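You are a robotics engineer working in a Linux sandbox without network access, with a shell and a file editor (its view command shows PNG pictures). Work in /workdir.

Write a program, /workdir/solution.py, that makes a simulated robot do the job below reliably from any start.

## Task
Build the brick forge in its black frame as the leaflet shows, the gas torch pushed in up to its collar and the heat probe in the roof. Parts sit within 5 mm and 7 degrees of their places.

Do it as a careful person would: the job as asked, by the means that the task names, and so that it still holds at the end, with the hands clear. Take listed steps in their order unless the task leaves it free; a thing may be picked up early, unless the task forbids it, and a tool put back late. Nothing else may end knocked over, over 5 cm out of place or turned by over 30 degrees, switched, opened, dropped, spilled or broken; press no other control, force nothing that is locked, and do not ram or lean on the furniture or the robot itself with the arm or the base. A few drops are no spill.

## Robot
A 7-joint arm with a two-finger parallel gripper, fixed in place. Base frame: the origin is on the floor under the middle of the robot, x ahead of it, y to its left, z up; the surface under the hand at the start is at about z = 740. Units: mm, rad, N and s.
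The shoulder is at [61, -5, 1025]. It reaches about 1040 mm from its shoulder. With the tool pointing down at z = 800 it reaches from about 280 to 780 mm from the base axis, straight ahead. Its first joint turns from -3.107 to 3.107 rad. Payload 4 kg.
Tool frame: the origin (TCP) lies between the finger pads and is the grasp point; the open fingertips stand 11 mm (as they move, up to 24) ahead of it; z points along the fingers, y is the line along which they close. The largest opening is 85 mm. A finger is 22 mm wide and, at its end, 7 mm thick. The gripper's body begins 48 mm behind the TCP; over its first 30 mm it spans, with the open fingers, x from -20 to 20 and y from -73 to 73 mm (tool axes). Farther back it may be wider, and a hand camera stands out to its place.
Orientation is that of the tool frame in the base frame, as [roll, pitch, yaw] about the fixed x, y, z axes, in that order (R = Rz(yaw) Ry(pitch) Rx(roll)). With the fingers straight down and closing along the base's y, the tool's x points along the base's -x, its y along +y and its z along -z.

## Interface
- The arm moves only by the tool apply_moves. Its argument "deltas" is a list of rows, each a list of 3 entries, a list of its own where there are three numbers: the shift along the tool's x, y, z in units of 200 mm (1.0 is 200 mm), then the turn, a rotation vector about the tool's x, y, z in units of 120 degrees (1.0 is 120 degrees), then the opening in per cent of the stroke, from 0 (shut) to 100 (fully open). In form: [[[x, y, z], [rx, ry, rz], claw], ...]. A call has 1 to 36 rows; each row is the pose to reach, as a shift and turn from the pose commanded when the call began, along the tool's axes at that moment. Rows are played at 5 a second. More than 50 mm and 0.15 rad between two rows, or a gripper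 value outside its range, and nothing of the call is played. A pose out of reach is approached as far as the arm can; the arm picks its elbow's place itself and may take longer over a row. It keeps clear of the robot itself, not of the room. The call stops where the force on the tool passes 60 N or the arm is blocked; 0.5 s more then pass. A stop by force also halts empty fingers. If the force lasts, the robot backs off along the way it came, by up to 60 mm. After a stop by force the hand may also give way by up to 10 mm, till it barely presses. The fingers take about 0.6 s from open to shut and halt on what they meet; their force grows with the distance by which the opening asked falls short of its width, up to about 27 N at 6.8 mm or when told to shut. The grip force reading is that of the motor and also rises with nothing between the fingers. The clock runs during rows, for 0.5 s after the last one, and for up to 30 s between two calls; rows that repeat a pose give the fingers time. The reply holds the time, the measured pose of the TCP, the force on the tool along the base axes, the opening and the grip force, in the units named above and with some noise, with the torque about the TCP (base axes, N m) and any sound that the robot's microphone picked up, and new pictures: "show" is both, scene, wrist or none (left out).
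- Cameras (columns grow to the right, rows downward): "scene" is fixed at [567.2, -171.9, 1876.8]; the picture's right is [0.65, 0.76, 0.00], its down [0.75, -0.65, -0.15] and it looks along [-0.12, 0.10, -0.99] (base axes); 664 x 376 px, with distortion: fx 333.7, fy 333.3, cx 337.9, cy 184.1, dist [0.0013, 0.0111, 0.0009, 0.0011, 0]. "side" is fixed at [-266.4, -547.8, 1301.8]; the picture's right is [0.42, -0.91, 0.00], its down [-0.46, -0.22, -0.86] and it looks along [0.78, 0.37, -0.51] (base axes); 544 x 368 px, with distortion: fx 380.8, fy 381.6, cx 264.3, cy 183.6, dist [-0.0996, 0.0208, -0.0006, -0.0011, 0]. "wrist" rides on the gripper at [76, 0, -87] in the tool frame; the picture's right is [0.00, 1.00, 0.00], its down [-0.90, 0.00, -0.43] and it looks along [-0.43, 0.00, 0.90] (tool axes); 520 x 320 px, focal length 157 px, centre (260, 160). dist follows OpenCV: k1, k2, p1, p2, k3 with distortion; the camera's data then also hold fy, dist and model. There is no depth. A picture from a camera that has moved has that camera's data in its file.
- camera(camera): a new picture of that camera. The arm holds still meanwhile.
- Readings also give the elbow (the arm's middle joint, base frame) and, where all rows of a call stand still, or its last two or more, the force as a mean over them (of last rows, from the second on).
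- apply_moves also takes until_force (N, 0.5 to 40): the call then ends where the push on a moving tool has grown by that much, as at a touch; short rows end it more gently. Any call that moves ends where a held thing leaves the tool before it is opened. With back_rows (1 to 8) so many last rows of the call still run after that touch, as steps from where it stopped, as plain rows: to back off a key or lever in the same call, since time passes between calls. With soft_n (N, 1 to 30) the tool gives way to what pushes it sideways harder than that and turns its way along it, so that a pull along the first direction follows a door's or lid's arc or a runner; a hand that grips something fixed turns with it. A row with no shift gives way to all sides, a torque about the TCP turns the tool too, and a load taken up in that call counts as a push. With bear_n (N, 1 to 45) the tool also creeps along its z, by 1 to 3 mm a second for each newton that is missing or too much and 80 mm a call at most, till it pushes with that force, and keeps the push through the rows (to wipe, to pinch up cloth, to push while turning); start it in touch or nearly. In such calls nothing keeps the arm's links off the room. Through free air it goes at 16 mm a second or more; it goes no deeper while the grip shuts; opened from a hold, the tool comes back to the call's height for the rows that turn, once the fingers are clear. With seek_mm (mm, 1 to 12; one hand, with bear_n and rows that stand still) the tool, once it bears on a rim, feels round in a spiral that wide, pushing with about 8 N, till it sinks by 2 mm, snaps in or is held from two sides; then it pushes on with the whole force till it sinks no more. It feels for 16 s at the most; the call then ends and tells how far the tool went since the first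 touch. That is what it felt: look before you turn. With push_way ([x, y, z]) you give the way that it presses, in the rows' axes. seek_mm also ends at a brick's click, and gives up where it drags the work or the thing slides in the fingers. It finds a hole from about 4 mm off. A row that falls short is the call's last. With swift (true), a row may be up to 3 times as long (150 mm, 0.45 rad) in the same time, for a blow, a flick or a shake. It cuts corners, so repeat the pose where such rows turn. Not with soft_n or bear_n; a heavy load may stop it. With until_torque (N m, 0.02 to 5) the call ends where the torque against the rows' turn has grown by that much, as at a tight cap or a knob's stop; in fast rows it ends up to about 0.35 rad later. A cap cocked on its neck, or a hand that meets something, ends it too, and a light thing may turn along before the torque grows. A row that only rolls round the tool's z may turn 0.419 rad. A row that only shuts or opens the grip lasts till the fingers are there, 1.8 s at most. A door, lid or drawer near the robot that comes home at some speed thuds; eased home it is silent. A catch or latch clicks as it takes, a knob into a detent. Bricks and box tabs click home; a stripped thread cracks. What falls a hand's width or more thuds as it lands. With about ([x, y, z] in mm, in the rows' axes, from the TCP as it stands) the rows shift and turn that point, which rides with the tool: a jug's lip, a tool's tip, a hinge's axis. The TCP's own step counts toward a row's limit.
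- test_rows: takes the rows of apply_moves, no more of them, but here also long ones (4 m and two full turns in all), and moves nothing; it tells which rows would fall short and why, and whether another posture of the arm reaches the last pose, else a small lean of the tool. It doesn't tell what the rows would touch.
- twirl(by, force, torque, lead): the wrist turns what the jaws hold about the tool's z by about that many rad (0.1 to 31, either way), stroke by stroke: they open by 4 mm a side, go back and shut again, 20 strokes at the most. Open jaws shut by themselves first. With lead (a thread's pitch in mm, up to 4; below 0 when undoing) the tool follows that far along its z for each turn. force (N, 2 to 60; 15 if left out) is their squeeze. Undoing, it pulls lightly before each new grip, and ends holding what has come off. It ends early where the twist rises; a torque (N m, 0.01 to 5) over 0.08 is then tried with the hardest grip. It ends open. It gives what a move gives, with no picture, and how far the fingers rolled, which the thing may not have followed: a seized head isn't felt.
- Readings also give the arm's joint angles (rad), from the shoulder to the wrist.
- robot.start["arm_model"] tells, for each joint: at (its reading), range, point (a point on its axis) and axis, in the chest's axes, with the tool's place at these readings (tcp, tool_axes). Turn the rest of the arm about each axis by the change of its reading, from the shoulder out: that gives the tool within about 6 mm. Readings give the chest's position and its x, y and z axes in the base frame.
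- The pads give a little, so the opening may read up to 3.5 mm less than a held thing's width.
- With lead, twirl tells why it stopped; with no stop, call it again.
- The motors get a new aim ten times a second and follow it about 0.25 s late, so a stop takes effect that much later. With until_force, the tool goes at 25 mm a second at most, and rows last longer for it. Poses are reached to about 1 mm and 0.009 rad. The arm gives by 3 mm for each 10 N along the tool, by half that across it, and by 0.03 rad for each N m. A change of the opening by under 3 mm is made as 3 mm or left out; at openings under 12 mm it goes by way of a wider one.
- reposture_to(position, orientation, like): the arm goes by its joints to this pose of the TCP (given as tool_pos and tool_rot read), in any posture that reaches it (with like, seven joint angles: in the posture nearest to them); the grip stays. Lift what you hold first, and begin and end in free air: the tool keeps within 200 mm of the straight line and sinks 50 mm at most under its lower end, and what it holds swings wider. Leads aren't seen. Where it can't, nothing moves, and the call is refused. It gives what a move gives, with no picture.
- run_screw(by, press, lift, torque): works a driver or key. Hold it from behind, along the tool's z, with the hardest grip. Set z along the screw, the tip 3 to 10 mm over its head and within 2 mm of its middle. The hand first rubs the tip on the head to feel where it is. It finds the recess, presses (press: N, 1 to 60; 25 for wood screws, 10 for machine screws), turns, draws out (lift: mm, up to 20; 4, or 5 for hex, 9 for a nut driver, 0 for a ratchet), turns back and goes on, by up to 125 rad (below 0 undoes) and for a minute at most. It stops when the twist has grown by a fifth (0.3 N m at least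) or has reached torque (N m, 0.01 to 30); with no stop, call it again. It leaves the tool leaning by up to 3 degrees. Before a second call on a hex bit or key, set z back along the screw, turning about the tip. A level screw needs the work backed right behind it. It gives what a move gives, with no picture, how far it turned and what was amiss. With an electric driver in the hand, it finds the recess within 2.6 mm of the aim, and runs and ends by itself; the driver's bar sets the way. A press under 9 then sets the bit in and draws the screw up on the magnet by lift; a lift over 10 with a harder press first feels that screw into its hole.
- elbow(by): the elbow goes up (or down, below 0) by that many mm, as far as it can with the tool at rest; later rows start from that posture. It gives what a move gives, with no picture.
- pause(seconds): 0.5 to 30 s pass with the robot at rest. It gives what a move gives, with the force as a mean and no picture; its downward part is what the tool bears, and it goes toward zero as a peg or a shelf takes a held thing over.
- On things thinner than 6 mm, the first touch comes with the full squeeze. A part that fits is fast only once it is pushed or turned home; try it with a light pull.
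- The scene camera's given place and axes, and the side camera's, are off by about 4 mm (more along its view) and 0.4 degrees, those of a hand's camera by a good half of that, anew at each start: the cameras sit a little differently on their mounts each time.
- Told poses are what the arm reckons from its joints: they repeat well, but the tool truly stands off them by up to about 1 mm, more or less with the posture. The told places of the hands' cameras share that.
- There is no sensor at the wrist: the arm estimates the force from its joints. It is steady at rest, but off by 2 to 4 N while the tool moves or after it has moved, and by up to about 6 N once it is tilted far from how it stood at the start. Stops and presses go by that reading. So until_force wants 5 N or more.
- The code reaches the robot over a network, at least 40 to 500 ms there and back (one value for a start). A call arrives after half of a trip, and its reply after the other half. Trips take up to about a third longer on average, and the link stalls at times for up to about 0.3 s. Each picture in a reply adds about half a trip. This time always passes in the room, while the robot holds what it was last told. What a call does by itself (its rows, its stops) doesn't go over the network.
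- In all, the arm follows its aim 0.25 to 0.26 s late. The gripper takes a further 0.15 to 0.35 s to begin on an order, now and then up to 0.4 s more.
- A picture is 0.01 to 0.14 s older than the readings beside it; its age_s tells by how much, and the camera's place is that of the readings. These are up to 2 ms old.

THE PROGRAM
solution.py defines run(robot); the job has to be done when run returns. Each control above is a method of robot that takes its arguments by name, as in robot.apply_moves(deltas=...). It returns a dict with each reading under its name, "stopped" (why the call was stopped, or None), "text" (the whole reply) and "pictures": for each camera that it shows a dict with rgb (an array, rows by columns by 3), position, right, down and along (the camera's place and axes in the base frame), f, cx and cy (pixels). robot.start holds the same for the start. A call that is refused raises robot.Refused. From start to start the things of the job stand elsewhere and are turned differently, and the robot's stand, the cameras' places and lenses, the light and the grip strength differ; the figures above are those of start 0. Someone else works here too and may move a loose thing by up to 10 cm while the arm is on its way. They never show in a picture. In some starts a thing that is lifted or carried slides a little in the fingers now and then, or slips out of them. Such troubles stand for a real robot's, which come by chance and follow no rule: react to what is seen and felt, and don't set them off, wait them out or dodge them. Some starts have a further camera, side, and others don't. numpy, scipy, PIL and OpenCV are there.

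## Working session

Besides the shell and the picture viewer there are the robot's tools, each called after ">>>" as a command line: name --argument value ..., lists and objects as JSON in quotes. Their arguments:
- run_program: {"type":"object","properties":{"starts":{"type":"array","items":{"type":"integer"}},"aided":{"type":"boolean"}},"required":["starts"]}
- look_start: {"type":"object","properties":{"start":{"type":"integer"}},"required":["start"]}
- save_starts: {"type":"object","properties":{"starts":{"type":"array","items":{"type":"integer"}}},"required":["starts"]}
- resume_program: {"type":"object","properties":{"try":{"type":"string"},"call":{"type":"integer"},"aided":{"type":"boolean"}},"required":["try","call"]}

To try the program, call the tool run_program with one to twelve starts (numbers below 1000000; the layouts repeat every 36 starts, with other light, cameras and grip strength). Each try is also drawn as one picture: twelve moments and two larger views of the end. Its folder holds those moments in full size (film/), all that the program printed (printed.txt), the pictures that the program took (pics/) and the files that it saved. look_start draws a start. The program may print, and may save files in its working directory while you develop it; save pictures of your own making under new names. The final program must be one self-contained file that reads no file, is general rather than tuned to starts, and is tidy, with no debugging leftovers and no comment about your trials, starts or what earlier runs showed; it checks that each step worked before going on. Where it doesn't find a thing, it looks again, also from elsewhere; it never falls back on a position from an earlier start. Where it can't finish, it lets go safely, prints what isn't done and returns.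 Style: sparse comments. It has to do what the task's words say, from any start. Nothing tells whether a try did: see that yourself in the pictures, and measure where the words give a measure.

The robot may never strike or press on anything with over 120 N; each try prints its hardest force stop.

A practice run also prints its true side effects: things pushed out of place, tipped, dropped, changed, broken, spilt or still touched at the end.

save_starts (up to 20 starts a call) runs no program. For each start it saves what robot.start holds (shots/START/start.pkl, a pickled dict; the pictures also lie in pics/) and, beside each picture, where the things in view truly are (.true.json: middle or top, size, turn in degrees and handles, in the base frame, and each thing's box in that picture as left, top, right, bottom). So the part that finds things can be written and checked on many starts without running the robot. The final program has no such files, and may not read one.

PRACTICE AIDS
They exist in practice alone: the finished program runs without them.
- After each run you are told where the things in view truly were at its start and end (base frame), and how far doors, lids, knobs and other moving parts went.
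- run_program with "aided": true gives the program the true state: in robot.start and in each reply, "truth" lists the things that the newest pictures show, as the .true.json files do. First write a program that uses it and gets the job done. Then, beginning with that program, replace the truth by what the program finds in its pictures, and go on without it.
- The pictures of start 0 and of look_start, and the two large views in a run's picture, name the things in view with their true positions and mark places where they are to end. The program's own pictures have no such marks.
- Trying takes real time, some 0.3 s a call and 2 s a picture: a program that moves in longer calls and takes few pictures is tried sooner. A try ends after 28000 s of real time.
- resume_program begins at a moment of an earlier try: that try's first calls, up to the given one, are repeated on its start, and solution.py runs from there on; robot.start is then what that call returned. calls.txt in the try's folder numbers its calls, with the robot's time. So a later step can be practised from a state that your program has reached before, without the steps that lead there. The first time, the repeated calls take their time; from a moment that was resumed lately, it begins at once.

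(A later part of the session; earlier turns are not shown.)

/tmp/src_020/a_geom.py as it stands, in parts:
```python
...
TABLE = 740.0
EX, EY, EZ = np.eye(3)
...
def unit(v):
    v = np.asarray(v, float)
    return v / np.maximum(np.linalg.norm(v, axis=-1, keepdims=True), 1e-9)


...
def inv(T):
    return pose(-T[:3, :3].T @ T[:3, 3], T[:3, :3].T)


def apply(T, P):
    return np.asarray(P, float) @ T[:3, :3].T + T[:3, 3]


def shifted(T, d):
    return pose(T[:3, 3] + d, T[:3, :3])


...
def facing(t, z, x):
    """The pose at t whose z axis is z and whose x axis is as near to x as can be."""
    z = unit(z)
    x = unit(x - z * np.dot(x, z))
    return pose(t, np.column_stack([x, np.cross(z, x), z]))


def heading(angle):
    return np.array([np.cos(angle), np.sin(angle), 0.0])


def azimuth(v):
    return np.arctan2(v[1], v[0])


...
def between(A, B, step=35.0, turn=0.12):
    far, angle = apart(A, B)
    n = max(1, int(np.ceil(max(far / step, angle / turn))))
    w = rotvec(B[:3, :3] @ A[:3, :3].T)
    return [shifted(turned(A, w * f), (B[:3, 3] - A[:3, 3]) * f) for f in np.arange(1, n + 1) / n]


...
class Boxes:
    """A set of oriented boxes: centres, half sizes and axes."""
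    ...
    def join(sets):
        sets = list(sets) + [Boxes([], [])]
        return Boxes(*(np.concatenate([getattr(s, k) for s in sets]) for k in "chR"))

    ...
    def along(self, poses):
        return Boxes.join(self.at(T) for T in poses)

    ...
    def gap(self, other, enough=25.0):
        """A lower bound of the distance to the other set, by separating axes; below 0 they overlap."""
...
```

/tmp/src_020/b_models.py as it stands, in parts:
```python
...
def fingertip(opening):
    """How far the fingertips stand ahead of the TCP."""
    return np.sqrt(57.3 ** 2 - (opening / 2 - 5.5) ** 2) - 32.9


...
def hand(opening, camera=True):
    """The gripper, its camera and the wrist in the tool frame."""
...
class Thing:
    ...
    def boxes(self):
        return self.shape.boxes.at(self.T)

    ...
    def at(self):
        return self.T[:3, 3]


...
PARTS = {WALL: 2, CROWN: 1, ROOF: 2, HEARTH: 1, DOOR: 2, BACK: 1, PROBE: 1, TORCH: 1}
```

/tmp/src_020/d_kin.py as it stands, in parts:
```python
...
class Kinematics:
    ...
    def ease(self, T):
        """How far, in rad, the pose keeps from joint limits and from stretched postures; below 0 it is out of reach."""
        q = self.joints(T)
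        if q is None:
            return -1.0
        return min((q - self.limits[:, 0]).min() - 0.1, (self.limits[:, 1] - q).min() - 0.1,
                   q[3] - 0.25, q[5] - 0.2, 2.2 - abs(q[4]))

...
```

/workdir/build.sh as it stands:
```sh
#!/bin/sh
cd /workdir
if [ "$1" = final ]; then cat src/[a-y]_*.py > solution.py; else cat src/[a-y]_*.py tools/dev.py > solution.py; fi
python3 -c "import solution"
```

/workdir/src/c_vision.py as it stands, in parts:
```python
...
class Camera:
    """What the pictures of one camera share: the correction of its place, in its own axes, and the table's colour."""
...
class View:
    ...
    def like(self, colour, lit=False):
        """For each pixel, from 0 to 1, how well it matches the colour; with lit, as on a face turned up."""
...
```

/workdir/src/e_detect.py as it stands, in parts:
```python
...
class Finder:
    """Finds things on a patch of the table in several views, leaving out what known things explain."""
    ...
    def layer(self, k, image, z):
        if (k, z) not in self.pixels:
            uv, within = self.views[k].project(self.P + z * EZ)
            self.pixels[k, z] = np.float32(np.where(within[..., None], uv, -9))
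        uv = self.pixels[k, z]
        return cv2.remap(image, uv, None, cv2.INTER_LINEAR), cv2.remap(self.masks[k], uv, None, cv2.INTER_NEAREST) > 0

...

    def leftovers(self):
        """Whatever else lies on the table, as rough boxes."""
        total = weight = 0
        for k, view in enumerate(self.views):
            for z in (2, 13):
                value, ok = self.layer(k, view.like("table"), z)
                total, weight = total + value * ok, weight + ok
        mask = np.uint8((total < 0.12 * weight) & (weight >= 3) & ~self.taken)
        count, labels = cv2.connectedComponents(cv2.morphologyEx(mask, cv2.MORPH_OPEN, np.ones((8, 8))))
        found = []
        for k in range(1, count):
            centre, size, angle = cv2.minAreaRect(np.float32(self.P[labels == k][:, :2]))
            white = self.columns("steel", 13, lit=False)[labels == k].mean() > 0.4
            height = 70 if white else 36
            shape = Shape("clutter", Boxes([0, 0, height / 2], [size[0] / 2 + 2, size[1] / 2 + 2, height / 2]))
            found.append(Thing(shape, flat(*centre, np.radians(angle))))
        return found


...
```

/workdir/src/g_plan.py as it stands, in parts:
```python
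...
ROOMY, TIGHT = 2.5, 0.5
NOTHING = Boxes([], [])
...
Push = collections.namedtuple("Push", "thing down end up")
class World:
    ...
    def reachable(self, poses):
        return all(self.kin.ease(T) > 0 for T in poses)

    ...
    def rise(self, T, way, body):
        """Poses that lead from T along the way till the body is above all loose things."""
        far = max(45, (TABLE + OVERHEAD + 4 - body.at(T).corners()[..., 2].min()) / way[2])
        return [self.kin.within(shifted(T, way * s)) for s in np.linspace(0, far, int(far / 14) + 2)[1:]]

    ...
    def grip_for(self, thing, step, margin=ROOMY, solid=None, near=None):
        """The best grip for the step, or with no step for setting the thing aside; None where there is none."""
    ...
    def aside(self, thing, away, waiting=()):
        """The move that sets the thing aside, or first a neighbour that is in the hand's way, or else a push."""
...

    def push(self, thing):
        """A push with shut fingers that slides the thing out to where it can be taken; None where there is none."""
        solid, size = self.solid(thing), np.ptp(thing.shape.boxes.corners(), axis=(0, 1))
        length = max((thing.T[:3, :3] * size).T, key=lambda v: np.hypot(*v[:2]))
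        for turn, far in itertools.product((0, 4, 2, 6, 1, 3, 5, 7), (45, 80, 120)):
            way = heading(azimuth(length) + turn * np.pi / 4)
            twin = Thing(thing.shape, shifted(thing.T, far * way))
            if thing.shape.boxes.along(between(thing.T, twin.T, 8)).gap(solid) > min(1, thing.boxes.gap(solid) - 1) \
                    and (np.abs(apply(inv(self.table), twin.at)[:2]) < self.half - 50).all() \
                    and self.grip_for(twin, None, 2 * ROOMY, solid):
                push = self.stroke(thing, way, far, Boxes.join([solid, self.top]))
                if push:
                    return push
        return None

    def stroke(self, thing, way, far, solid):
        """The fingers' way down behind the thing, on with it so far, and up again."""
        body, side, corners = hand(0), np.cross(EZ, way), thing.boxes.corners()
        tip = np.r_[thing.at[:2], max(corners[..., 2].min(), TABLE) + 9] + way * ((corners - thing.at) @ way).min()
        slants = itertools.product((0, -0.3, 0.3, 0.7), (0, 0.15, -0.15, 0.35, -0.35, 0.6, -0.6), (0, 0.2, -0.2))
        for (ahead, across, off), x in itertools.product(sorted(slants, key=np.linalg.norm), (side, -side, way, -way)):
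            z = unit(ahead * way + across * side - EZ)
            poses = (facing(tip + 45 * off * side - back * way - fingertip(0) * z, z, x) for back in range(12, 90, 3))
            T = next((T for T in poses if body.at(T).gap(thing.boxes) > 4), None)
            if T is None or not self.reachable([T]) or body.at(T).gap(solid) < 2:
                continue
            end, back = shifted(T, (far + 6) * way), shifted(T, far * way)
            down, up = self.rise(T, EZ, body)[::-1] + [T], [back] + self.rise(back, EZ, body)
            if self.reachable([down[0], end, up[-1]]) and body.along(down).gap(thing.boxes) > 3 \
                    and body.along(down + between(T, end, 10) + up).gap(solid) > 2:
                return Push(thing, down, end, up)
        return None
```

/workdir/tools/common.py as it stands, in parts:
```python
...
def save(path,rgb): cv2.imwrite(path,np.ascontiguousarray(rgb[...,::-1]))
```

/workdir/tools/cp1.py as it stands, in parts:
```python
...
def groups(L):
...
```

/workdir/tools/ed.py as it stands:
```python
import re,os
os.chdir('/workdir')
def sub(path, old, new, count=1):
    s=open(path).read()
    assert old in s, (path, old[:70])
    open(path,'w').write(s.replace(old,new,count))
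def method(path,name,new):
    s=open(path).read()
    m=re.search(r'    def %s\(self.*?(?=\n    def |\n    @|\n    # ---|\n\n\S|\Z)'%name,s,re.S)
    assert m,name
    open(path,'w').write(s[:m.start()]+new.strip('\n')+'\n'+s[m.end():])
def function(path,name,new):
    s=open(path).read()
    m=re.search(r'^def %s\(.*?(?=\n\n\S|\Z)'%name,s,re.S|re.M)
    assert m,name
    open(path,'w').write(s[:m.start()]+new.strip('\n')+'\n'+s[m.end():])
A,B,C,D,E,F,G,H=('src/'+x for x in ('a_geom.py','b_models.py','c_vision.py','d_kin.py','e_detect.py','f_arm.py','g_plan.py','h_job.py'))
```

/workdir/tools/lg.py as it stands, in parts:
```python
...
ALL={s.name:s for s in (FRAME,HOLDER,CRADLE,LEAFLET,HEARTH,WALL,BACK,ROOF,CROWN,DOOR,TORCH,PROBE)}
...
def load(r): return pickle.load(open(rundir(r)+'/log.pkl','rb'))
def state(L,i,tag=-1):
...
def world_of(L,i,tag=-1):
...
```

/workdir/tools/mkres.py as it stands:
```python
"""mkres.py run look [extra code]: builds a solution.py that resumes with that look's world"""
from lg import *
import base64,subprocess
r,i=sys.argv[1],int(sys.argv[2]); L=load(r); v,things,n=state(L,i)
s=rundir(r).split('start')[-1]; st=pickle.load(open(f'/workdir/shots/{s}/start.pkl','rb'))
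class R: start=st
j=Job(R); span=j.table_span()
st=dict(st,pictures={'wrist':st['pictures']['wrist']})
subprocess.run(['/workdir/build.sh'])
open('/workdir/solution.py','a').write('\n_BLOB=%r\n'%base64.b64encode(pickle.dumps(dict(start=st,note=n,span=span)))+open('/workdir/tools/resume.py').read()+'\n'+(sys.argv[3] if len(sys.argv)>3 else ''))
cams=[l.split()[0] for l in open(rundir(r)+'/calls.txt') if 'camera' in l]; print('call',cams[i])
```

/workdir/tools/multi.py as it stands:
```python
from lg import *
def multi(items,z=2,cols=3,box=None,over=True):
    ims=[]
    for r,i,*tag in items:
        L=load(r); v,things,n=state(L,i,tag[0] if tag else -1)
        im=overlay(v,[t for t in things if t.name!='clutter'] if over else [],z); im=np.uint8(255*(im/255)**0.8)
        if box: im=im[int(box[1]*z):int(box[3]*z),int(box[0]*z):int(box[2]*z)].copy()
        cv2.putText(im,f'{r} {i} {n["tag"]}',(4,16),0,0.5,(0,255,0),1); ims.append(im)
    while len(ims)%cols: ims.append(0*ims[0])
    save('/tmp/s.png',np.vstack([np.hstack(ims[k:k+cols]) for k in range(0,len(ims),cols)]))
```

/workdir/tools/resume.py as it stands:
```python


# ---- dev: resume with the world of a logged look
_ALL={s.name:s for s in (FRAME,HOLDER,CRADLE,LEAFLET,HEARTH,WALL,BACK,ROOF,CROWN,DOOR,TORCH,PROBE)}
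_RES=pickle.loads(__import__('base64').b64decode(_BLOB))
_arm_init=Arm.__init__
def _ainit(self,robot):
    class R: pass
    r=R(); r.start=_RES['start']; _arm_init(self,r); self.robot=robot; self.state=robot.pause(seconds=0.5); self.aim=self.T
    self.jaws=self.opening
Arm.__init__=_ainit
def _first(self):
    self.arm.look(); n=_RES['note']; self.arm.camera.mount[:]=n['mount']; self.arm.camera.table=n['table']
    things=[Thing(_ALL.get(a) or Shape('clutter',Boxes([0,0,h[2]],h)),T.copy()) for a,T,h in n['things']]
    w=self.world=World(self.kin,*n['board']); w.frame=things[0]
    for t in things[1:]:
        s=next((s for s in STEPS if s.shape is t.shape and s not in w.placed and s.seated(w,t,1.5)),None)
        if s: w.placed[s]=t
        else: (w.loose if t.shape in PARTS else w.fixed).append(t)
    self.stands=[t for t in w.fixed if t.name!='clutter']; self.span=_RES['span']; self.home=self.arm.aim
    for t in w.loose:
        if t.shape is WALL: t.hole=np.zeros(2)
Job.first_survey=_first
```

```bash
cd /workdir/tools; python3 mkres.py 022_start34 32 '
def _build(self):
    self.first_survey(); w=self.world; arm=self.arm
    t=max(w.loose,key=lambda t:np.hypot(*t.at[:2]))
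    for k in range(1):
        out=heading(azimuth(t.at-self.kin.shoulder))
        tip=t.at+16*EZ+28*out
        for lean in np.arange(0.3,1.1,0.05):
            z=np.sin(lean)*out-np.cos(lean)*EZ
            T=facing(tip-fingertip(0)*z+11*np.sin(lean)*EZ,z,out)
            if self.kin.ease(shifted(T,-15*EZ))>0: break
        print("lean",lean,T[:3,3])
        up=w.rise(T,EZ,hand(0))
        self.travel(up[-1],85); arm.look(); arm.grip(0)
        arm.follow(up[::-1]+[shifted(T,-25*EZ)],until_force=18)
        print(arm.T[:3,3]-T[:3,3],arm.state["ft_force"],arm.state["stopped"])
        arm.follow([shifted(arm.aim,-8*EZ)])
        print(arm.T[:3,3]-T[:3,3],arm.state["ft_force"],arm.state["stopped"])
        for i in range(4):
            arm.play(between(arm.aim,shifted(arm.aim,-12*out),4))
            r=arm.robot.camera(camera="wrist"); print(arm.T[:3,3]-T[:3,3],arm.state["ft_force"],[x["centre"] for x in r["truth"] if "drilled wall" in x["name"]])
        arm.follow([shifted(arm.aim,80*EZ)]); arm.look()
Job.build=_build
'
```

```text
call 95
```

>>> resume_program --try "022_start34" --call 95 --aided true

```text
start 34: the program ran to its end; ended at 245 s after 21 calls; force stops 0; side effects: none; picture: runs/027_start34/film.png
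truly, at the start (base frame, mm): hearth slab middle [512.0, 413.0, 751.0], turned -97.0 degrees; plain wall brick middle [427.0, 595.0, 778.0], turned 86.0 degrees; drilled wall brick middle [618.0, 653.0, 778.0], turned -112.0 degrees; back brick middle [591.0, 509.0, 770.0], turned 159.0 degrees; roof brick middle [298.0, 483.0, 756.0], turned 104.0 degrees; door brick middle [362.0, 173.0, 781.0], turned 78.0 degrees; roof brick middle [545.0, -145.0, 756.0], turned -5.0 degrees; door brick middle [654.0, 1.0, 781.0], turned 35.0 degrees; drilled roof brick middle [631.0, 242.0, 766.0], turned -129.0 degrees; gas torch middle [495.0, -11.0, 763.0], turned -134.0 degrees; heat probe middle [288.0, 171.0, 750.0], turned 1.0 degrees
truly, at the end (base frame, mm): hearth slab middle [475.0, 260.0, 765.0], turned -90.0 degrees; plain wall brick middle [476.0, 305.0, 798.0], turned 90.0 degrees; drilled wall brick middle [625.0, 710.0, 756.0], turned 156.0 degrees; back brick middle [591.0, 509.0, 770.0], turned 159.0 degrees; roof brick middle [298.0, 483.0, 756.0], turned 104.0 degrees; door brick middle [362.0, 173.0, 781.0], turned 78.0 degrees; roof brick middle [545.0, -145.0, 756.0], turned -5.0 degrees; door brick middle [654.0, 1.0, 781.0], turned 35.0 degrees; drilled roof brick middle [631.0, 242.0, 766.0], turned -129.0 degrees; gas torch middle [495.0, -11.0, 763.0], turned -134.0 degrees; heat probe middle [288.0, 171.0, 750.0], turned 1.0 degrees
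lean 0.7499999999999999 [643.7301186  733.41007666 797.15814936]
[ 2.5698814   3.18992334 -0.45814936] [-0.9, -1.7, 2.5] stopped in row 7: the force on the tool changed by as much as was asked; the commanded pose now lies on the row's line, as far along as the tool got
[ 3.4698814   4.38992334 -0.45814936] [-2.2, -4.5, 8.6] None
[-3.3301186  -3.01007666 -0.45814936] [4.6, 4.7, 6.3] [[636.0, 723.0, 756.0]]
[-12.4301186  -15.51007666  -9.35814936] [1.2, 1.1, 1.3] [[636.0, 723.0, 756.0]]
[-19.6301186  -24.31007666  -7.85814936] [2.9, 3.5, 2.3] [[633.0, 720.0, 756.0]]
[-27.5301186  -34.31007666  -8.75814936] [2.8, 1.2, 0.9] [[625.0, 710.0, 756.0]]
not done: drilled wall, back brick, back roof brick, front roof brick, drilled roof brick, gas torch, heat probe, left door, right door
```

```bash
cd /workdir/tools; python3 - <<'E'
from multi import *
L=load('022_start34')
idx=[i for i in range(0,27) if any(n['tag']=='stock' for n in L[i]['notes'])]; print(idx)
w,v,h,n=world_of(L,25)
ims=[]
for ids in ([0,1,2,3,4,5,6,7],[i for i in idx if i>15]):
    views=[state(L,i,'stock')[0] for i in ids]
    f=Finder(views,w.table,w.half,[t for t in w.things if t.name!='clutter'])
    total=weight=0
    for k,view in enumerate(views):
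        for z in (2,13):
            value,ok=f.layer(k,view.like('table'),z); total=total+value*ok; weight=weight+ok
    ims.append(np.vstack([np.dstack([255*total/np.maximum(weight,1)]*3), np.dstack([weight*25,255*(weight>=3),255*((total<0.12*weight)&(weight>=3)&~f.taken)])]))
    print([(t.at.round(),t.shape.boxes.h[0].round()) for t in f.leftovers()])
save('/tmp/s.png',cv2.resize(np.uint8(np.hstack(ims).clip(0,255)),None,fx=1.7,fy=1.7))
E
```

```text
[0, 1, 2, 3, 4, 5, 6, 7, 21, 22, 23, 24, 25]
[(array([427., 617., 740.]), array([39., 82., 18.])), (array([515., 417., 740.]), array([30., 77., 35.])), (array([ 791., -191.,  740.]), array([ 84., 131.,  18.]))]
[(array([ 791., -191.,  740.]), array([ 84., 131.,  18.]))]
```

View /tmp/s.png

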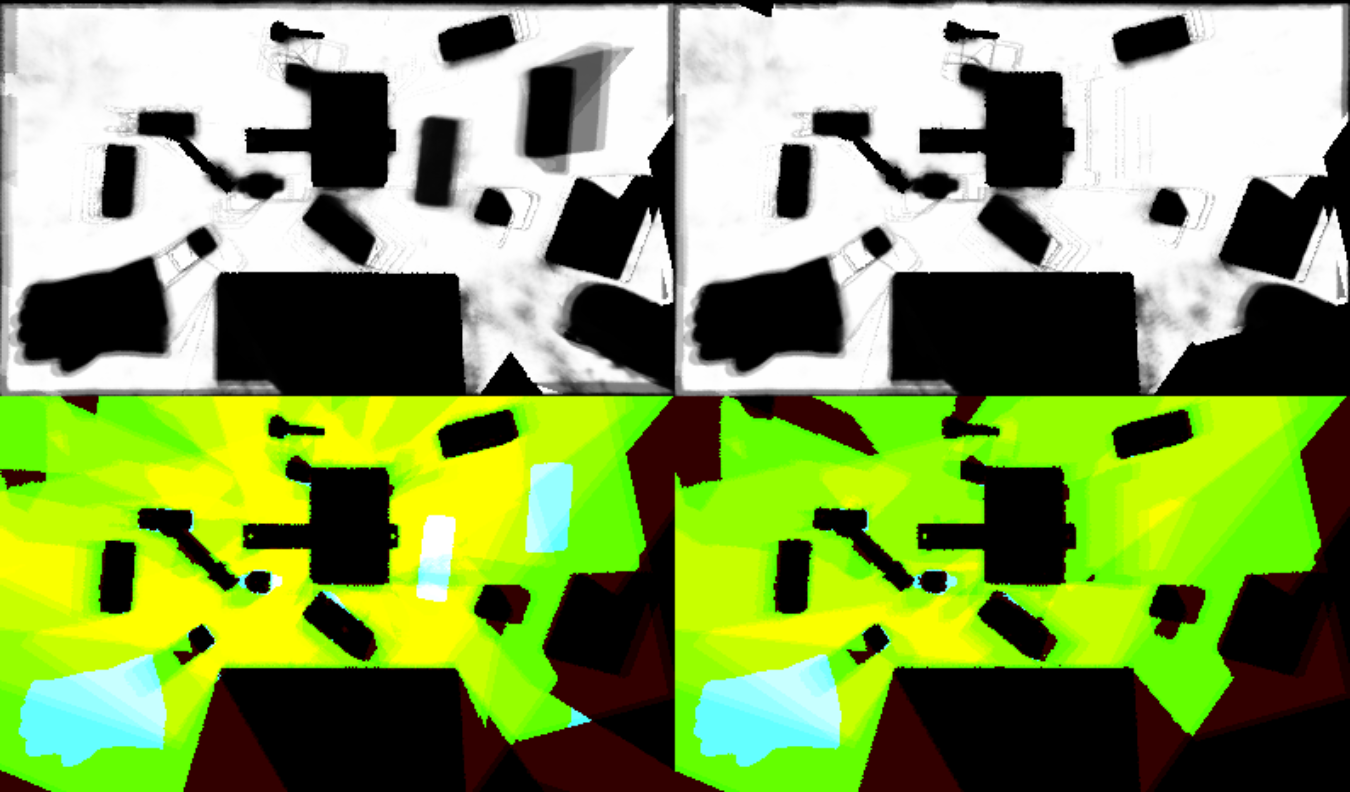

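```bash
cd /workdir/tools; cat > lo.py <<'E'
from multi import *
import inspect,textwrap,solution
src=textwrap.dedent(inspect.getsource(Finder.leftovers)).replace('weight >= 3','weight >= 2').replace('def leftovers','def lo2'); exec(src,solution.__dict__); Finder.lo2=solution.lo2
for r in sys.argv[1:]:
    L=load(r); groups={}
    for i,p in enumerate(L):
        for n in p['notes']:
            if n['tag']=='stock': groups.setdefault(n['things'][0][1].tobytes()+b''.join(t[1].tobytes() for t in n['things']),[]).append((i,n))
    for g in groups.values():
        n=g[0][1]; cam=Camera(); cam.mount[:]=n['mount']; cam.table=n['table']
        views=[View(L[i],cam,L[i]['tool'],L[i]['opening']) for i,_ in g]
        things=[Thing(ALL[a],T) for a,T,h in n['things'] if a in ALL]
        f=Finder(views,*n['board'],things)
        a,b=f.leftovers(),f.lo2()
        parts=Boxes.join(t.boxes for t in things if t.shape in PARTS)
        new=[t for t in b if all(np.linalg.norm(t.at-u.at)>5 for u in a)]
        if new: print(r,g[0][0],len(a),[(t.at[:2].round().tolist(),t.shape.boxes.h[0].round().tolist(),round(t.boxes.gap(parts,200))) for t in new],flush=True)
E
python3 lo.py $(ls ../runs | grep "^02[0-2]") 2>&1 | cut -c1-200
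```

```text
020_start16 0 2 [([800.0, 630.0], [74.0, 64.0, 35.0], 132)]
020_start16 0 2 [([800.0, 630.0], [74.0, 64.0, 35.0], 133), ([910.0, 488.0], [12.0, 12.0, 35.0], 200)]
020_start17 0 1 [([882.0, -340.0], [85.0, 132.0, 18.0], 48), ([885.0, 588.0], [83.0, 53.0, 35.0], 142), ([944.0, -122.0], [22.0, 46.0, 35.0], 127)]
020_start17 0 2 [([882.0, -340.0], [85.0, 132.0, 18.0], 48), ([885.0, 588.0], [83.0, 53.0, 35.0], 142), ([944.0, -122.0], [22.0, 46.0, 35.0], 127)]
020_start17 47 1 [([885.0, 586.0], [78.0, 50.0, 35.0], 200), ([944.0, -122.0], [22.0, 46.0, 35.0], 127)]
020_start17 75 1 [([882.0, 585.0], [80.0, 50.0, 35.0], 200), ([948.0, -123.0], [20.0, 41.0, 35.0], 200)]
020_start17 90 1 [([884.0, -340.0], [85.0, 132.0, 18.0], 186), ([886.0, 585.0], [80.0, 52.0, 35.0], 200), ([946.0, -122.0], [22.0, 42.0, 35.0], 200)]
020_start20 0 1 [([892.0, -191.0], [85.0, 135.0, 18.0], 42), ([926.0, 113.0], [71.0, 43.0, 35.0], 103)]
020_start20 0 1 [([891.0, -192.0], [85.0, 133.0, 18.0], 40), ([923.0, 112.0], [72.0, 43.0, 35.0], 97)]
020_start20 12 2 [([891.0, -192.0], [86.0, 133.0, 18.0], 40), ([905.0, 736.0], [87.0, 64.0, 35.0], 154), ([925.0, 115.0], [71.0, 46.0, 35.0], 100)]
020_start20 56 2 [([926.0, 114.0], [69.0, 44.0, 35.0], 103)]
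020_start21 0 1 [([837.0, 639.0], [86.0, 53.0, 35.0], 82), ([863.0, 51.0], [50.0, 72.0, 35.0], 94)]
020_start21 0 1 [([834.0, 639.0], [86.0, 53.0, 35.0], 81), ([864.0, 49.0], [48.0, 68.0, 35.0], 101)]
020_start21 19 2 [([863.0, 49.0], [48.0, 70.0, 35.0], 98), ([918.0, 405.0], [26.0, 32.0, 18.0], 200)]
020_start21 27 1 [([834.0, 642.0], [86.0, 53.0, 35.0], 81), ([863.0, 49.0], [48.0, 70.0, 35.0], 98)]
020_start21 38 2 [([864.0, 49.0], [48.0, 68.0, 35.0], 101)]
020_start21 83 2 [([836.0, 642.0], [86.0, 52.0, 35.0], 200), ([864.0, 48.0], [47.0, 68.0, 35.0], 136)]
020_start23 0 1 [([893.0, -344.0], [84.0, 135.0, 18.0], 92), ([880.0, 584.0], [78.0, 46.0, 35.0], 167), ([932.0, -74.0], [28.0, 52.0, 35.0], 161)]
020_start23 0 1 [([892.0, -342.0], [84.0, 133.0, 18.0], 93), ([885.0, 584.0], [78.0, 50.0, 35.0], 168), ([932.0, -72.0], [29.0, 52.0, 35.0], 161), ([972.0, 638.0], [38.0, 23.0, 35.0], 200)]
020_start23 20 3 [([893.0, -342.0], [84.0, 134.0, 18.0], 92), ([917.0, 285.0], [43.0, 77.0, 18.0], 180), ([934.0, -74.0], [28.0, 48.0, 35.0], 167)]
020_start23 44 1 [([892.0, -341.0], [84.0, 132.0, 18.0], 93), ([882.0, 588.0], [83.0, 47.0, 35.0], 200), ([934.0, -74.0], [28.0, 48.0, 35.0], 167)]
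020_start23 81 1 [([893.0, -342.0], [82.0, 133.0, 18.0], 190), ([879.0, 584.0], [78.0, 44.0, 35.0], 200), ([932.0, -74.0], [28.0, 52.0, 35.0], 170)]
020_start25 0 1 [([892.0, -341.0], [86.0, 135.0, 18.0], 32), ([867.0, 576.0], [37.0, 71.0, 35.0], 162), ([951.0, 234.0], [19.0, 48.0, 18.0], 128), ([966.0, -162.0], [14.0, 20.0, 35.0], 194)]
020_start25 0 1 [([893.0, -343.0], [87.0, 135.0, 18.0], 32), ([872.0, 578.0], [70.0, 36.0, 35.0], 161), ([951.0, 234.0], [19.0, 48.0, 18.0], 126), ([962.0, -162.0], [14.0, 24.0, 35.0], 184)]
020_start26 0 2 [([978.0, 221.0], [62.0, 125.0, 18.0], 74), ([366.0, 913.0], [63.0, 86.0, 35.0], 34), ([810.0, 457.0], [47.0, 23.0, 35.0], 136)]
020_start26 0 2 [([978.0, 221.0], [62.0, 125.0, 18.0], 74), ([366.0, 913.0], [63.0, 86.0, 35.0], 34), ([810.0, 457.0], [47.0, 23.0, 35.0], 136)]
020_start26 29 2 [([988.0, 223.0], [62.0, 129.0, 18.0], 80), ([366.0, 914.0], [63.0, 86.0, 35.0], 194), ([808.0, 457.0], [49.0, 22.0, 35.0], 134)]
020_start27 0 1 [([831.0, -608.0], [90.0, 44.0, 18.0], 67), ([902.0, 281.0], [83.0, 63.0, 35.0], 45), ([936.0, -28.0], [35.0, 69.0, 18.0], 73)]
020_start27 0 2 [([888.0, -600.0], [85.0, 91.0, 18.0], 80), ([903.0, 279.0], [74.0, 68.0, 35.0], 67), ([937.0, -25.0], [35.0, 68.0, 18.0], 75)]
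020_start27 42 3 [([903.0, 280.0], [72.0, 68.0, 35.0], 200), ([933.0, -30.0], [38.0, 68.0, 18.0], 200), ([939.0, -384.0], [35.0, 62.0, 35.0], 110)]
020_start28 0 1 [([886.0, -341.0], [87.0, 134.0, 18.0], 25), ([868.0, 578.0], [66.0, 34.0, 35.0], 151), ([920.0, -120.0], [26.0, 48.0, 35.0], 134)]
020_start28 0 1 [([884.0, -341.0], [87.0, 134.0, 18.0], 26), ([868.0, 576.0], [68.0, 34.0, 35.0], 150), ([916.0, -120.0], [26.0, 48.0, 35.0], 131)]
020_start30 0 1 [([838.0, 633.0], [76.0, 55.0, 35.0], 129), ([888.0, -50.0], [60.0, 30.0, 35.0], 115)]
020_start30 0 2 [([840.0, 639.0], [85.0, 56.0, 35.0], 127), ([891.0, -51.0], [57.0, 31.0, 35.0], 121)]
021_start10 0 2 [([798.0, 576.0], [71.0, 65.0, 35.0], 140), ([813.0, 222.0], [26.0, 62.0, 18.0], 84), ([849.0, -159.0], [23.0, 44.0, 35.0], 200)]
021_start10 0 2 [([798.0, 576.0], [71.0, 65.0, 35.0], 141), ([818.0, 220.0], [28.0, 58.0, 18.0], 93), ([849.0, -159.0], [23.0, 44.0, 35.0], 200)]
021_start10 35 2 [([800.0, 579.0], [74.0, 64.0, 35.0], 200), ([822.0, 220.0], [28.0, 56.0, 18.0], 189), ([849.0, -160.0], [22.0, 41.0, 35.0], 200)]
021_start10 47 2 [([820.0, 220.0], [24.0, 54.0, 18.0], 189), ([846.0, -159.0], [23.0, 44.0, 35.0], 200)]
021_start10 55 2 [([797.0, 581.0], [78.0, 61.0, 35.0], 200), ([822.0, 220.0], [24.0, 56.0, 18.0], 189), ([843.0, -161.0], [48.0, 23.0, 35.0], 200)]
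021_start10 63 2 [([800.0, 576.0], [71.0, 64.0, 35.0], 200), ([820.0, 220.0], [24.0, 54.0, 18.0], 189), ([848.0, -159.0], [23.0, 42.0, 35.0], 200)]
021_start10 71 2 [([800.0, 576.0], [71.0, 64.0, 35.0], 200), ([822.0, 222.0], [26.0, 56.0, 18.0], 189), ([848.0, -160.0], [22.0, 42.0, 35.0], 200)]
021_start10 79 2 [([798.0, 576.0], [71.0, 65.0, 35.0], 200), ([819.0, 219.0], [26.0, 59.0, 18.0], 183), ([848.0, -159.0], [23.0, 42.0, 35.0], 200)]
021_start10 87 2 [([797.0, 579.0], [76.0, 62.0, 35.0], 200), ([818.0, 219.0], [26.0, 58.0, 18.0], 183), ([849.0, -159.0], [23.0, 44.0, 35.0], 200)]
021_start14 0 1 [([882.0, 105.0], [44.0, 68.0, 35.0], 90)]
021_start14 0 1 [([879.0, 104.0], [42.0, 68.0, 35.0], 88)]
021_start16 0 2 [([799.0, 630.0], [77.0, 62.0, 35.0], 125)]
021_start16 0 2 [([798.0, 630.0], [77.0, 62.0, 35.0], 125)]
021_start2 0 1 [([886.0, -342.0], [86.0, 133.0, 18.0], 41), ([885.0, 585.0], [83.0, 50.0, 35.0], 194), ([926.0, -128.0], [52.0, 23.0, 35.0], 136), ([951.0, 262.0], [12.0, 20.0, 35.0], 200)]
021_start2 0 1 [([886.0, -342.0], [86.0, 133.0, 18.0], 41), ([885.0, 586.0], [82.0, 53.0, 35.0], 192), ([931.0, -126.0], [23.0, 46.0, 35.0], 147), ([952.0, 262.0], [12.0, 18.0, 35.0], 200)]
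021_start2 11 1 [([889.0, -342.0], [86.0, 133.0, 18.0], 42), ([880.0, 587.0], [50.0, 84.0, 35.0], 190), ([931.0, -126.0], [23.0, 46.0, 35.0], 147), ([949.0, 262.0], [12.0, 18.0, 35.0], 200)]
021_start2 27 3 [([889.0, -342.0], [86.0, 133.0, 18.0], 42), ([892.0, 255.0], [20.0, 78.0, 35.0], 149), ([907.0, 573.0], [68.0, 76.0, 35.0], 192), ([931.0, -126.0], [23.0, 46.0, 35.0], 147)]
021_start2 37 4 [([889.0, -342.0], [86.0, 133.0, 18.0], 42), ([892.0, 253.0], [22.0, 78.0, 18.0], 149), ([907.0, 573.0], [68.0, 76.0, 35.0], 192), ([933.0, -128.0], [22.0, 44.0, 35.0], 147)]
021_start2 60 3 [([888.0, -342.0], [86.0, 133.0, 18.0], 42), ([937.0, 227.0], [58.0, 120.0, 18.0], 116), ([936.0, -128.0], [22.0, 41.0, 35.0], 148)]
021_start2 82 2 [([948.0, -87.0], [126.0, 62.0, 35.0], 126), ([880.0, 585.0], [80.0, 48.0, 35.0], 200), ([952.0, 262.0], [12.0, 16.0, 18.0], 200)]
021_start2 147 1 [([890.0, -341.0], [84.0, 134.0, 18.0], 118), ([882.0, 589.0], [84.0, 50.0, 35.0], 200), ([930.0, -128.0], [22.0, 47.0, 35.0], 200), ([952.0, 262.0], [12.0, 16.0, 18.0], 200)]
021_start2 147 2 [([890.0, -342.0], [84.0, 134.0, 18.0], 116), ([882.0, 589.0], [84.0, 50.0, 35.0], 200), ([930.0, -128.0], [22.0, 47.0, 35.0], 200), ([954.0, 262.0], [12.0, 17.0, 18.0], 200)]
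021_start2 178 1 [([886.0, -342.0], [86.0, 133.0, 18.0], 115), ([882.0, 589.0], [84.0, 50.0, 35.0], 198), ([931.0, -128.0], [22.0, 46.0, 35.0], 200)]
021_start22 0 1 [([841.0, 61.0], [67.0, 41.0, 35.0], 89), ([800.0, 705.0], [26.0, 16.0, 35.0], 200)]
021_start22 0 1 [([841.0, 61.0], [67.0, 41.0, 35.0], 89), ([798.0, 705.0], [23.0, 14.0, 35.0], 200)]
021_start30 0 1 [([835.0, 625.0], [56.0, 71.0, 35.0], 127), ([888.0, -48.0], [32.0, 56.0, 35.0], 119)]
021_start30 0 2 [([838.0, 634.0], [78.0, 54.0, 35.0], 129), ([891.0, -50.0], [30.0, 56.0, 35.0], 122)]
021_start32 0 1 [([843.0, 634.0], [82.0, 59.0, 35.0], 116), ([880.0, 28.0], [64.0, 41.0, 35.0], 56)]
021_start32 0 1 [([844.0, 636.0], [80.0, 60.0, 35.0], 115), ([882.0, 30.0], [64.0, 42.0, 35.0], 59)]
021_start32 33 2 [([844.0, 639.0], [83.0, 60.0, 35.0], 200), ([875.0, 36.0], [71.0, 46.0, 35.0], 55)]
021_start33 0 2 [([1022.0, -110.0], [90.0, 62.0, 35.0], 169), ([545.0, -652.0], [28.0, 56.0, 35.0], 115), ([830.0, -396.0], [17.0, 35.0, 18.0], 171)]
021_start33 0 3 [([1022.0, -109.0], [90.0, 61.0, 35.0], 171), ([545.0, -654.0], [26.0, 52.0, 35.0], 121), ([830.0, -396.0], [17.0, 35.0, 18.0], 171)]
021_start33 22 3 [([780.0, -389.0], [47.0, 76.0, 18.0], 157), ([545.0, -652.0], [28.0, 56.0, 35.0], 115)]
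021_start33 33 2 [([544.0, -651.0], [28.0, 55.0, 35.0], 115), ([831.0, -395.0], [16.0, 35.0, 18.0], 200)]
021_start33 68 2 [([1024.0, -108.0], [94.0, 61.0, 35.0], 200), ([545.0, -652.0], [28.0, 56.0, 35.0], 115), ([830.0, -396.0], [17.0, 35.0, 18.0], 200)]
021_start33 79 4 [([1022.0, -108.0], [92.0, 61.0, 35.0], 200), ([531.0, -638.0], [28.0, 73.0, 35.0], 105), ([829.0, -395.0], [17.0, 37.0, 18.0], 200)]
021_start33 100 2 [([545.0, -654.0], [26.0, 52.0, 35.0], 200), ([831.0, -397.0], [17.0, 34.0, 18.0], 200)]
021_start35 0 1 [([940.0, -236.0], [85.0, 129.0, 18.0], 48)]
021_start35 0 1 [([939.0, -236.0], [86.0, 129.0, 18.0], 48)]
021_start35 63 2 [([957.0, 128.0], [62.0, 40.0, 35.0], 87)]
021_start35 72 2 [([959.0, 128.0], [60.0, 40.0, 35.0], 89)]
021_start7 0 2 [([982.0, 234.0], [74.0, 121.0, 18.0], 102), ([352.0, 894.0], [50.0, 76.0, 35.0], 64), ([568.0, 754.0], [44.0, 19.0, 18.0], 142)]
021_start7 0 2 [([982.0, 234.0], [74.0, 121.0, 18.0], 103), ([355.0, 895.0], [50.0, 77.0, 35.0], 66), ([576.0, 759.0], [35.0, 17.0, 18.0], 157), ([863.0, 484.0], [17.0, 13.0, 35.0], 200)]
021_start7 34 2 [([354.0, 894.0], [49.0, 77.0, 35.0], 200), ([575.0, 758.0], [37.0, 17.0, 18.0], 200)]
021_start7 55 3 [([1011.0, 247.0], [84.0, 133.0, 18.0], 141), ([793.0, 493.0], [79.0, 68.0, 35.0], 180), ([354.0, 894.0], [49.0, 77.0, 35.0], 200), ([575.0, 758.0], [37.0, 17.0, 35.0], 200)]
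022_start10 0 2 [([797.0, 579.0], [74.0, 64.0, 35.0], 143), ([814.0, 220.0], [28.0, 60.0, 18.0], 87), ([850.0, -158.0], [24.0, 42.0, 35.0], 200)]
022_start10 0 2 [([797.0, 581.0], [77.0, 62.0, 35.0], 148), ([825.0, 220.0], [24.0, 50.0, 18.0], 108), ([843.0, -160.0], [51.0, 23.0, 35.0], 200)]
022_start10 11 2 [([798.0, 577.0], [72.0, 65.0, 35.0], 141), ([825.0, 220.0], [24.0, 53.0, 18.0], 105), ([846.0, -159.0], [23.0, 44.0, 35.0], 200)]
022_start10 66 2 [([799.0, 576.0], [71.0, 64.0, 35.0], 200), ([822.0, 220.0], [24.0, 56.0, 18.0], 200), ([849.0, -159.0], [23.0, 44.0, 35.0], 200)]
022_start10 76 2 [([799.0, 576.0], [71.0, 64.0, 35.0], 200), ([822.0, 222.0], [26.0, 56.0, 18.0], 200), ([849.0, -159.0], [23.0, 41.0, 35.0], 200)]
022_start10 96 2 [([799.0, 577.0], [72.0, 64.0, 35.0], 200), ([823.0, 222.0], [26.0, 54.0, 18.0], 200), ([847.0, -159.0], [23.0, 46.0, 35.0], 200)]
022_start12 0 2 [([213.0, -978.0], [124.0, 56.0, 18.0], 58), ([907.0, -376.0], [77.0, 70.0, 35.0], 168), ([701.0, -643.0], [32.0, 59.0, 18.0], 109)]
022_start12 0 2 [([214.0, -975.0], [124.0, 55.0, 18.0], 58), ([909.0, -370.0], [82.0, 64.0, 35.0], 195), ([703.0, -642.0], [31.0, 58.0, 18.0], 112)]
022_start12 48 2 [([212.0, -977.0], [124.0, 55.0, 18.0], 58), ([904.0, -377.0], [71.0, 71.0, 35.0], 200), ([701.0, -641.0], [32.0, 58.0, 18.0], 200)]
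022_start12 59 2 [([214.0, -977.0], [125.0, 56.0, 18.0], 58), ([698.0, -635.0], [31.0, 65.0, 18.0], 200)]
022_start15 0 1 [([832.0, 103.0], [64.0, 82.0, 35.0], 67), ([826.0, 676.0], [76.0, 42.0, 35.0], 97)]
022_start15 0 1 [([831.0, 100.0], [58.0, 74.0, 35.0], 74), ([825.0, 679.0], [76.0, 41.0, 35.0], 99)]
022_start15 19 2 [([831.0, 100.0], [58.0, 74.0, 35.0], 74), ([835.0, 432.0], [41.0, 70.0, 18.0], 127)]
022_start24 0 1 [([891.0, -344.0], [85.0, 134.0, 18.0], 56), ([876.0, 584.0], [42.0, 79.0, 35.0], 169), ([937.0, -44.0], [60.0, 31.0, 35.0], 139)]
022_start24 0 1 [([889.0, -344.0], [85.0, 134.0, 18.0], 54), ([876.0, 582.0], [42.0, 77.0, 35.0], 169), ([935.0, -45.0], [62.0, 31.0, 35.0], 138)]
022_start24 50 2 [([874.0, 582.0], [41.0, 77.0, 35.0], 200)]
022_start24 67 1 [([888.0, -343.0], [85.0, 134.0, 18.0], 56), ([873.0, 581.0], [40.0, 76.0, 35.0], 200), ([937.0, -43.0], [59.0, 30.0, 35.0], 137)]
022_start24 81 1 [([877.0, 584.0], [44.0, 79.0, 35.0], 200), ([938.0, -43.0], [58.0, 30.0, 35.0], 139)]
022_start29 0 2 [([801.0, 636.0], [80.0, 65.0, 35.0], 66), ([836.0, -27.0], [41.0, 66.0, 35.0], 127)]
022_start29 0 2 [([801.0, 636.0], [80.0, 65.0, 35.0], 66), ([836.0, -27.0], [41.0, 66.0, 35.0], 127)]
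022_start29 9 2 [([838.0, -32.0], [40.0, 64.0, 35.0], 133), ([846.0, 264.0], [95.0, 71.0, 18.0], 95)]
022_start29 61 2 [([801.0, 641.0], [86.0, 62.0, 35.0], 200), ([838.0, -28.0], [63.0, 39.0, 35.0], 158)]
022_start31 0 1 [([877.0, -344.0], [85.0, 133.0, 18.0], 36), ([894.0, 566.0], [64.0, 56.0, 35.0], 74), ([939.0, 0.0], [38.0, 65.0, 35.0], 142)]
022_start31 0 1 [([876.0, -342.0], [84.0, 133.0, 18.0], 35), ([896.0, 564.0], [65.0, 60.0, 35.0], 72), ([938.0, -2.0], [36.0, 64.0, 35.0], 143)]
022_start31 43 2 [([876.0, -343.0], [83.0, 132.0, 18.0], 36), ([894.0, 572.0], [66.0, 59.0, 35.0], 200), ([938.0, -2.0], [36.0, 64.0, 35.0], 143)]
022_start31 66 2 [([881.0, -341.0], [84.0, 133.0, 18.0], 198), ([890.0, 568.0], [64.0, 58.0, 35.0], 200), ([936.0, 0.0], [38.0, 65.0, 35.0], 140)]
022_start31 76 1 [([876.0, -341.0], [83.0, 133.0, 18.0], 200), ([897.0, 570.0], [68.0, 59.0, 35.0], 200), ([936.0, 0.0], [38.0, 65.0, 35.0], 140)]
022_start31 106 2 [([878.0, -341.0], [84.0, 132.0, 18.0], 200), ([894.0, 566.0], [66.0, 59.0, 35.0], 200), ([938.0, -2.0], [36.0, 64.0, 35.0], 143)]
022_start31 132 2 [([876.0, -340.0], [84.0, 132.0, 18.0], 200), ([894.0, 570.0], [68.0, 59.0, 35.0], 200), ([936.0, -2.0], [36.0, 65.0, 35.0], 140)]
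022_start31 158 2 [([881.0, -341.0], [84.0, 133.0, 18.0], 200), ([892.0, 566.0], [66.0, 60.0, 35.0], 200), ([939.0, -2.0], [36.0, 62.0, 35.0], 146)]
022_start31 184 2 [([878.0, -341.0], [84.0, 132.0, 18.0], 200), ([892.0, 567.0], [65.0, 58.0, 35.0], 200), ([938.0, 0.0], [38.0, 64.0, 35.0], 143)]
022_start31 210 2 [([873.0, -340.0], [132.0, 83.0, 18.0], 200), ([890.0, 566.0], [66.0, 58.0, 35.0], 200), ([938.0, 0.0], [38.0, 64.0, 35.0], 143)]
022_start31 236 1 [([881.0, -341.0], [84.0, 133.0, 18.0], 200), ([891.0, 570.0], [65.0, 56.0, 35.0], 200), ([938.0, -2.0], [36.0, 64.0, 35.0], 143)]
022_start34 0 1 [([760.0, 709.0], [29.0, 59.0, 35.0], 52), ([831.0, 78.0], [47.0, 71.0, 35.0], 85)]
022_start34 0 1 [([807.0, 720.0], [65.0, 74.0, 35.0], 39), ([831.0, 76.0], [46.0, 71.0, 35.0], 85)]
022_start34 21 1 [([765.0, 711.0], [56.0, 32.0, 35.0], 39), ([832.0, 76.0], [46.0, 66.0, 35.0], 90)]
022_start34 28 1 [([757.0, 708.0], [31.0, 59.0, 35.0], -1), ([831.0, 76.0], [46.0, 68.0, 35.0], 88)]
022_start34 33 2 [([758.0, 708.0], [32.0, 62.0, 35.0], -1), ([826.0, 76.0], [72.0, 45.0, 35.0], 80)]
022_start34 41 1 [([764.0, 711.0], [56.0, 34.0, 35.0], 9), ([831.0, 78.0], [47.0, 71.0, 35.0], 85)]
022_start34 49 2 [([762.0, 711.0], [53.0, 32.0, 35.0], 9), ([828.0, 76.0], [71.0, 45.0, 35.0], 83)]
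022_start34 57 1 [([757.0, 708.0], [33.0, 61.0, 35.0], -2), ([831.0, 76.0], [46.0, 68.0, 35.0], 88)]
022_start34 65 2 [([760.0, 711.0], [34.0, 65.0, 35.0], 0), ([826.0, 76.0], [72.0, 45.0, 35.0], 80)]
022_start34 73 1 [([760.0, 709.0], [32.0, 62.0, 35.0], 1), ([831.0, 80.0], [48.0, 71.0, 35.0], 85)]
022_start36 0 1 [([460.0, -731.0], [133.0, 86.0, 18.0], 46), ([1079.0, -68.0], [56.0, 28.0, 35.0], 200), ([643.0, -621.0], [32.0, 59.0, 35.0], 160)]
022_start36 0 1 [([459.0, -731.0], [133.0, 86.0, 18.0], 46), ([1078.0, -69.0], [55.0, 28.0, 35.0], 200), ([640.0, -618.0], [35.0, 64.0, 35.0], 151)]
022_start36 53 1 [([1083.0, -69.0], [61.0, 31.0, 35.0], 200), ([642.0, -618.0], [34.0, 62.0, 35.0], 155)]
022_start36 79 1 [([1077.0, -69.0], [61.0, 29.0, 35.0], 200), ([640.0, -616.0], [34.0, 65.0, 35.0], 200)]
022_start36 86 1 [([1083.0, -69.0], [61.0, 31.0, 35.0], 200), ([641.0, -619.0], [32.0, 62.0, 35.0], 200)]
022_start36 93 1 [([1076.0, -68.0], [58.0, 28.0, 35.0], 200), ([643.0, -619.0], [34.0, 61.0, 35.0], 200)]
022_start36 100 1 [([1076.0, -70.0], [60.0, 29.0, 35.0], 200), ([645.0, -620.0], [34.0, 59.0, 35.0], 200)]
022_start36 107 1 [([1083.0, -69.0], [61.0, 31.0, 35.0], 200), ([642.0, -618.0], [34.0, 62.0, 35.0], 200)]
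022_start36 114 1 [([1077.0, -69.0], [61.0, 29.0, 35.0], 200), ([643.0, -621.0], [32.0, 59.0, 35.0], 200)]
022_start37 0 1 [([841.0, -291.0], [84.0, 133.0, 18.0], 18), ([831.0, 640.0], [84.0, 47.0, 35.0], 92), ([868.0, -74.0], [28.0, 52.0, 35.0], 129)]
022_start37 0 1 [([841.0, -292.0], [85.0, 133.0, 18.0], 17), ([831.0, 640.0], [84.0, 47.0, 35.0], 93), ([864.0, -72.0], [29.0, 56.0, 35.0], 120)]
022_start37 60 3 [([851.0, 19.0], [127.0, 79.0, 35.0], 125), ([831.0, 634.0], [78.0, 47.0, 35.0], 200)]
022_start40 0 2 [([841.0, -394.0], [85.0, 133.0, 18.0], 60), ([851.0, 534.0], [80.0, 65.0, 35.0], 200), ([866.0, -98.0], [34.0, 61.0, 35.0], 86)]
022_start40 0 2 [([841.0, -393.0], [85.0, 133.0, 18.0], 60), ([851.0, 534.0], [80.0, 65.0, 35.0], 200), ([864.0, -98.0], [34.0, 59.0, 35.0], 86)]
```

```bash
cd /workdir; python3 - <<'E'
import sys; sys.path.insert(0,'tools')
from ed import *
sub(E,"(weight >= 3)","(weight >= 2)")
method(G,'push','''
    def push(self, thing):
        """A push with shut fingers that slides the thing to where it can be taken, or a far one nearer; else None."""
        solid, size = self.solid(thing), np.ptp(thing.shape.boxes.corners(), axis=(0, 1))
        length = max((thing.T[:3, :3] * size).T, key=lambda v: np.hypot(*v[:2]))
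        ways = [heading(azimuth(length) + turn * np.pi / 4) for turn in (0, 4, 2, 6, 1, 3, 5, 7)]
        out = (thing.at - self.kin.shoulder) * [1, 1, 0]
        inward = [way for way in ways if np.linalg.norm(out) > 760 and way @ unit(out) < -0.6]
        for freeing, options, lengths in ((True, ways, (45, 80, 120)), (False, inward, (120, 80, 45))):
            for way, far in itertools.product(options, lengths):
                twin = Thing(thing.shape, shifted(thing.T, far * way))
                if thing.shape.boxes.along(between(thing.T, twin.T, 8)).gap(solid) > min(1, thing.boxes.gap(solid) - 1) \\
                        and (np.abs(apply(inv(self.table), twin.at)[:2]) < self.half - 50).all() \\
                        and (not freeing or self.grip_for(twin, None, 2 * ROOMY, solid)):
                    push = self.stroke(thing, way, far, Boxes.join([solid, self.top]))
                    if push:
                        return push
        return None
''')
method(G,'stroke','''
    def stroke(self, thing, way, far, solid):
        """The fingers' way down behind the thing, on with it so far, and up again."""
        body, side, corners = hand(0), np.cross(EZ, way), thing.boxes.corners()
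        rear = np.r_[thing.at[:2], max(corners[..., 2].min(), TABLE)] + way * ((corners - thing.at) @ way).min()
        hook = np.clip(np.ptp(corners[..., 2]) - 3, 14, 31)
        slants = itertools.product((0, -0.3, 0.3, 0.7, -0.7, -1, -1.35, -1.75), (0, 0.15, -0.15, 0.35, -0.35, 0.6, -0.6),
                                   (0, 0.2, -0.2, 0.8, -0.8))
        for (ahead, across, off), x in itertools.product(sorted(slants, key=np.linalg.norm), (side, -side, way, -way)):
            z = unit(ahead * way + across * side - EZ)
            tip = rear + 45 * off * side + (hook if ahead < -0.5 else 9) * EZ
            poses = (facing(tip - back * way - fingertip(0) * z, z, x) for back in range(12, 90, 3))
            T = next((T for T in itertools.takewhile(lambda T: self.reachable([T]), poses)
                      if body.at(T).gap(thing.boxes) > 4), None)
            if T is None or body.at(T).gap(solid) < 2:
                continue
            end, back = shifted(T, (far + 6) * way), shifted(T, far * way)
            if body.at(shifted(T, 40 * way)).gap(thing.boxes) > -3:
                continue
            down, up = self.rise(T, EZ, body)[::-1] + [T], [back] + self.rise(back, EZ, body)
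            if self.reachable([down[0], end, up[-1]]) and body.along(down).gap(thing.boxes) > 3 \\
                    and body.along(down + between(T, end, 10) + up).gap(solid) > 2:
                return Push(thing, down, end, up)
        return None
''')
E
./build.sh; cd tools; python3 - <<'E'
from multi import *
import time
L=load('022_start34')
w,v,h,n=world_of(L,32)
views=[state(L,i,'stock')[0] for i in range(28,33)]
f=Finder(views,w.table,w.half,[t for t in w.things if t.name!='clutter'])
w.fixed=[t for t in w.fixed if t.name!='clutter']+f.leftovers()
t=max(w.loose,key=lambda t:np.hypot(*t.at[:2]))
for k in range(3):
    t0=time.time(); m=w.aside(t,NOTHING); print(time.time()-t0,type(m))
    if not isinstance(m,Push): break
    print(m.down[-1][:3,3].round(),m.end[:3,3].round(),m.end[:3,2].round(2),m.end[:3,0].round(2),m.down[0][:3,3].round())
    t.T=shifted(t.T,m.up[0][:3,3]-m.down[-1][:3,3])
E
```

```text
16.167502641677856 <class 'NoneType'>
```

```bash
cd /workdir/tools; cat > /tmp/t1.py <<'E'
from multi import *
import time
L=load('022_start34')
w,v,h,n=world_of(L,32)
views=[state(L,i,'stock')[0] for i in range(28,33)]
f=Finder(views,w.table,w.half,[t for t in w.things if t.name!='clutter'])
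w.fixed=[t for t in w.fixed if t.name!='clutter']+f.leftovers()
t=max(w.loose,key=lambda t:np.hypot(*t.at[:2]))
way=heading(np.radians(152+90)); side=np.cross(EZ,way); body=hand(0); solid=Boxes.join([w.solid(t),w.top])
corners=t.boxes.corners(); rear=np.r_[t.at[:2],740]+way*((corners-t.at)@way).min()
for ahead in (-1,-1.35,-1.75):
  for across in (0,-0.35,0.35):
    for off in (0,0.8,-0.8):
      for x in (way,-way):
        z=unit(ahead*way+across*side-EZ); tip=rear+45*off*side+29*EZ
        poses=[facing(tip-b*way-fingertip(0)*z,z,x) for b in range(12,90,3)]
        k=next((k for k,T in enumerate(poses) if body.at(T).gap(t.boxes)>4),None)
        if k is None: continue
        T=poses[k]; down=w.rise(T,EZ,body)[::-1]+[T]
        if w.kin.ease(T)>0: print(ahead,across,off,x@way,12+3*k,round(w.kin.ease(T),2),round(body.at(T).gap(solid),1),round(w.kin.ease(down[0]),2),round(body.along(down).gap(t.boxes),1),round(body.along(down).gap(solid),1),round(w.kin.ease(shifted(T,80*way)),2))
for far in (45,80,120): print(t.shape.boxes.along(between(t.T,shifted(t.T,far*way),8)).gap(w.solid(t)),t.boxes.gap(w.solid(t)))
E
PYTHONPATH=. python3 /tmp/t1.py
```

```text
Traceback (most recent call last):
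  File "/tmp/t1.py", line 1, in <module>
    from multi import *
  File "/workdir/tools/multi.py", line 1, in <module>
    from lg import *
  File "/workdir/tools/lg.py", line 1, in <module>
    from sv import *
  File "/workdir/tools/sv.py", line 1, in <module>
    from lib import *
  File "/workdir/tools/lib.py", line 2, in <module>
    from common import *
  File "/workdir/tools/common.py", line 1, in <module>
    import numpy as np, cv2, pickle, json, glob
ModuleNotFoundError: No module named 'cv2'
```

```bash
cd /workdir/tools; python3 - < /tmp/t1.py
```

```text
-1.35 0 -0.8 1.0 33 0.03 9.9 0.06 4.2 9.9 -0.03
-1.35 0 -0.8 -1.0 33 0.03 20.2 0.06 4.2 20.2 -0.03
4.095124016878515 -1.1392611433289943
3.936506284751033 -1.1392611433289943
4.095124016878515 -1.1392611433289943
```

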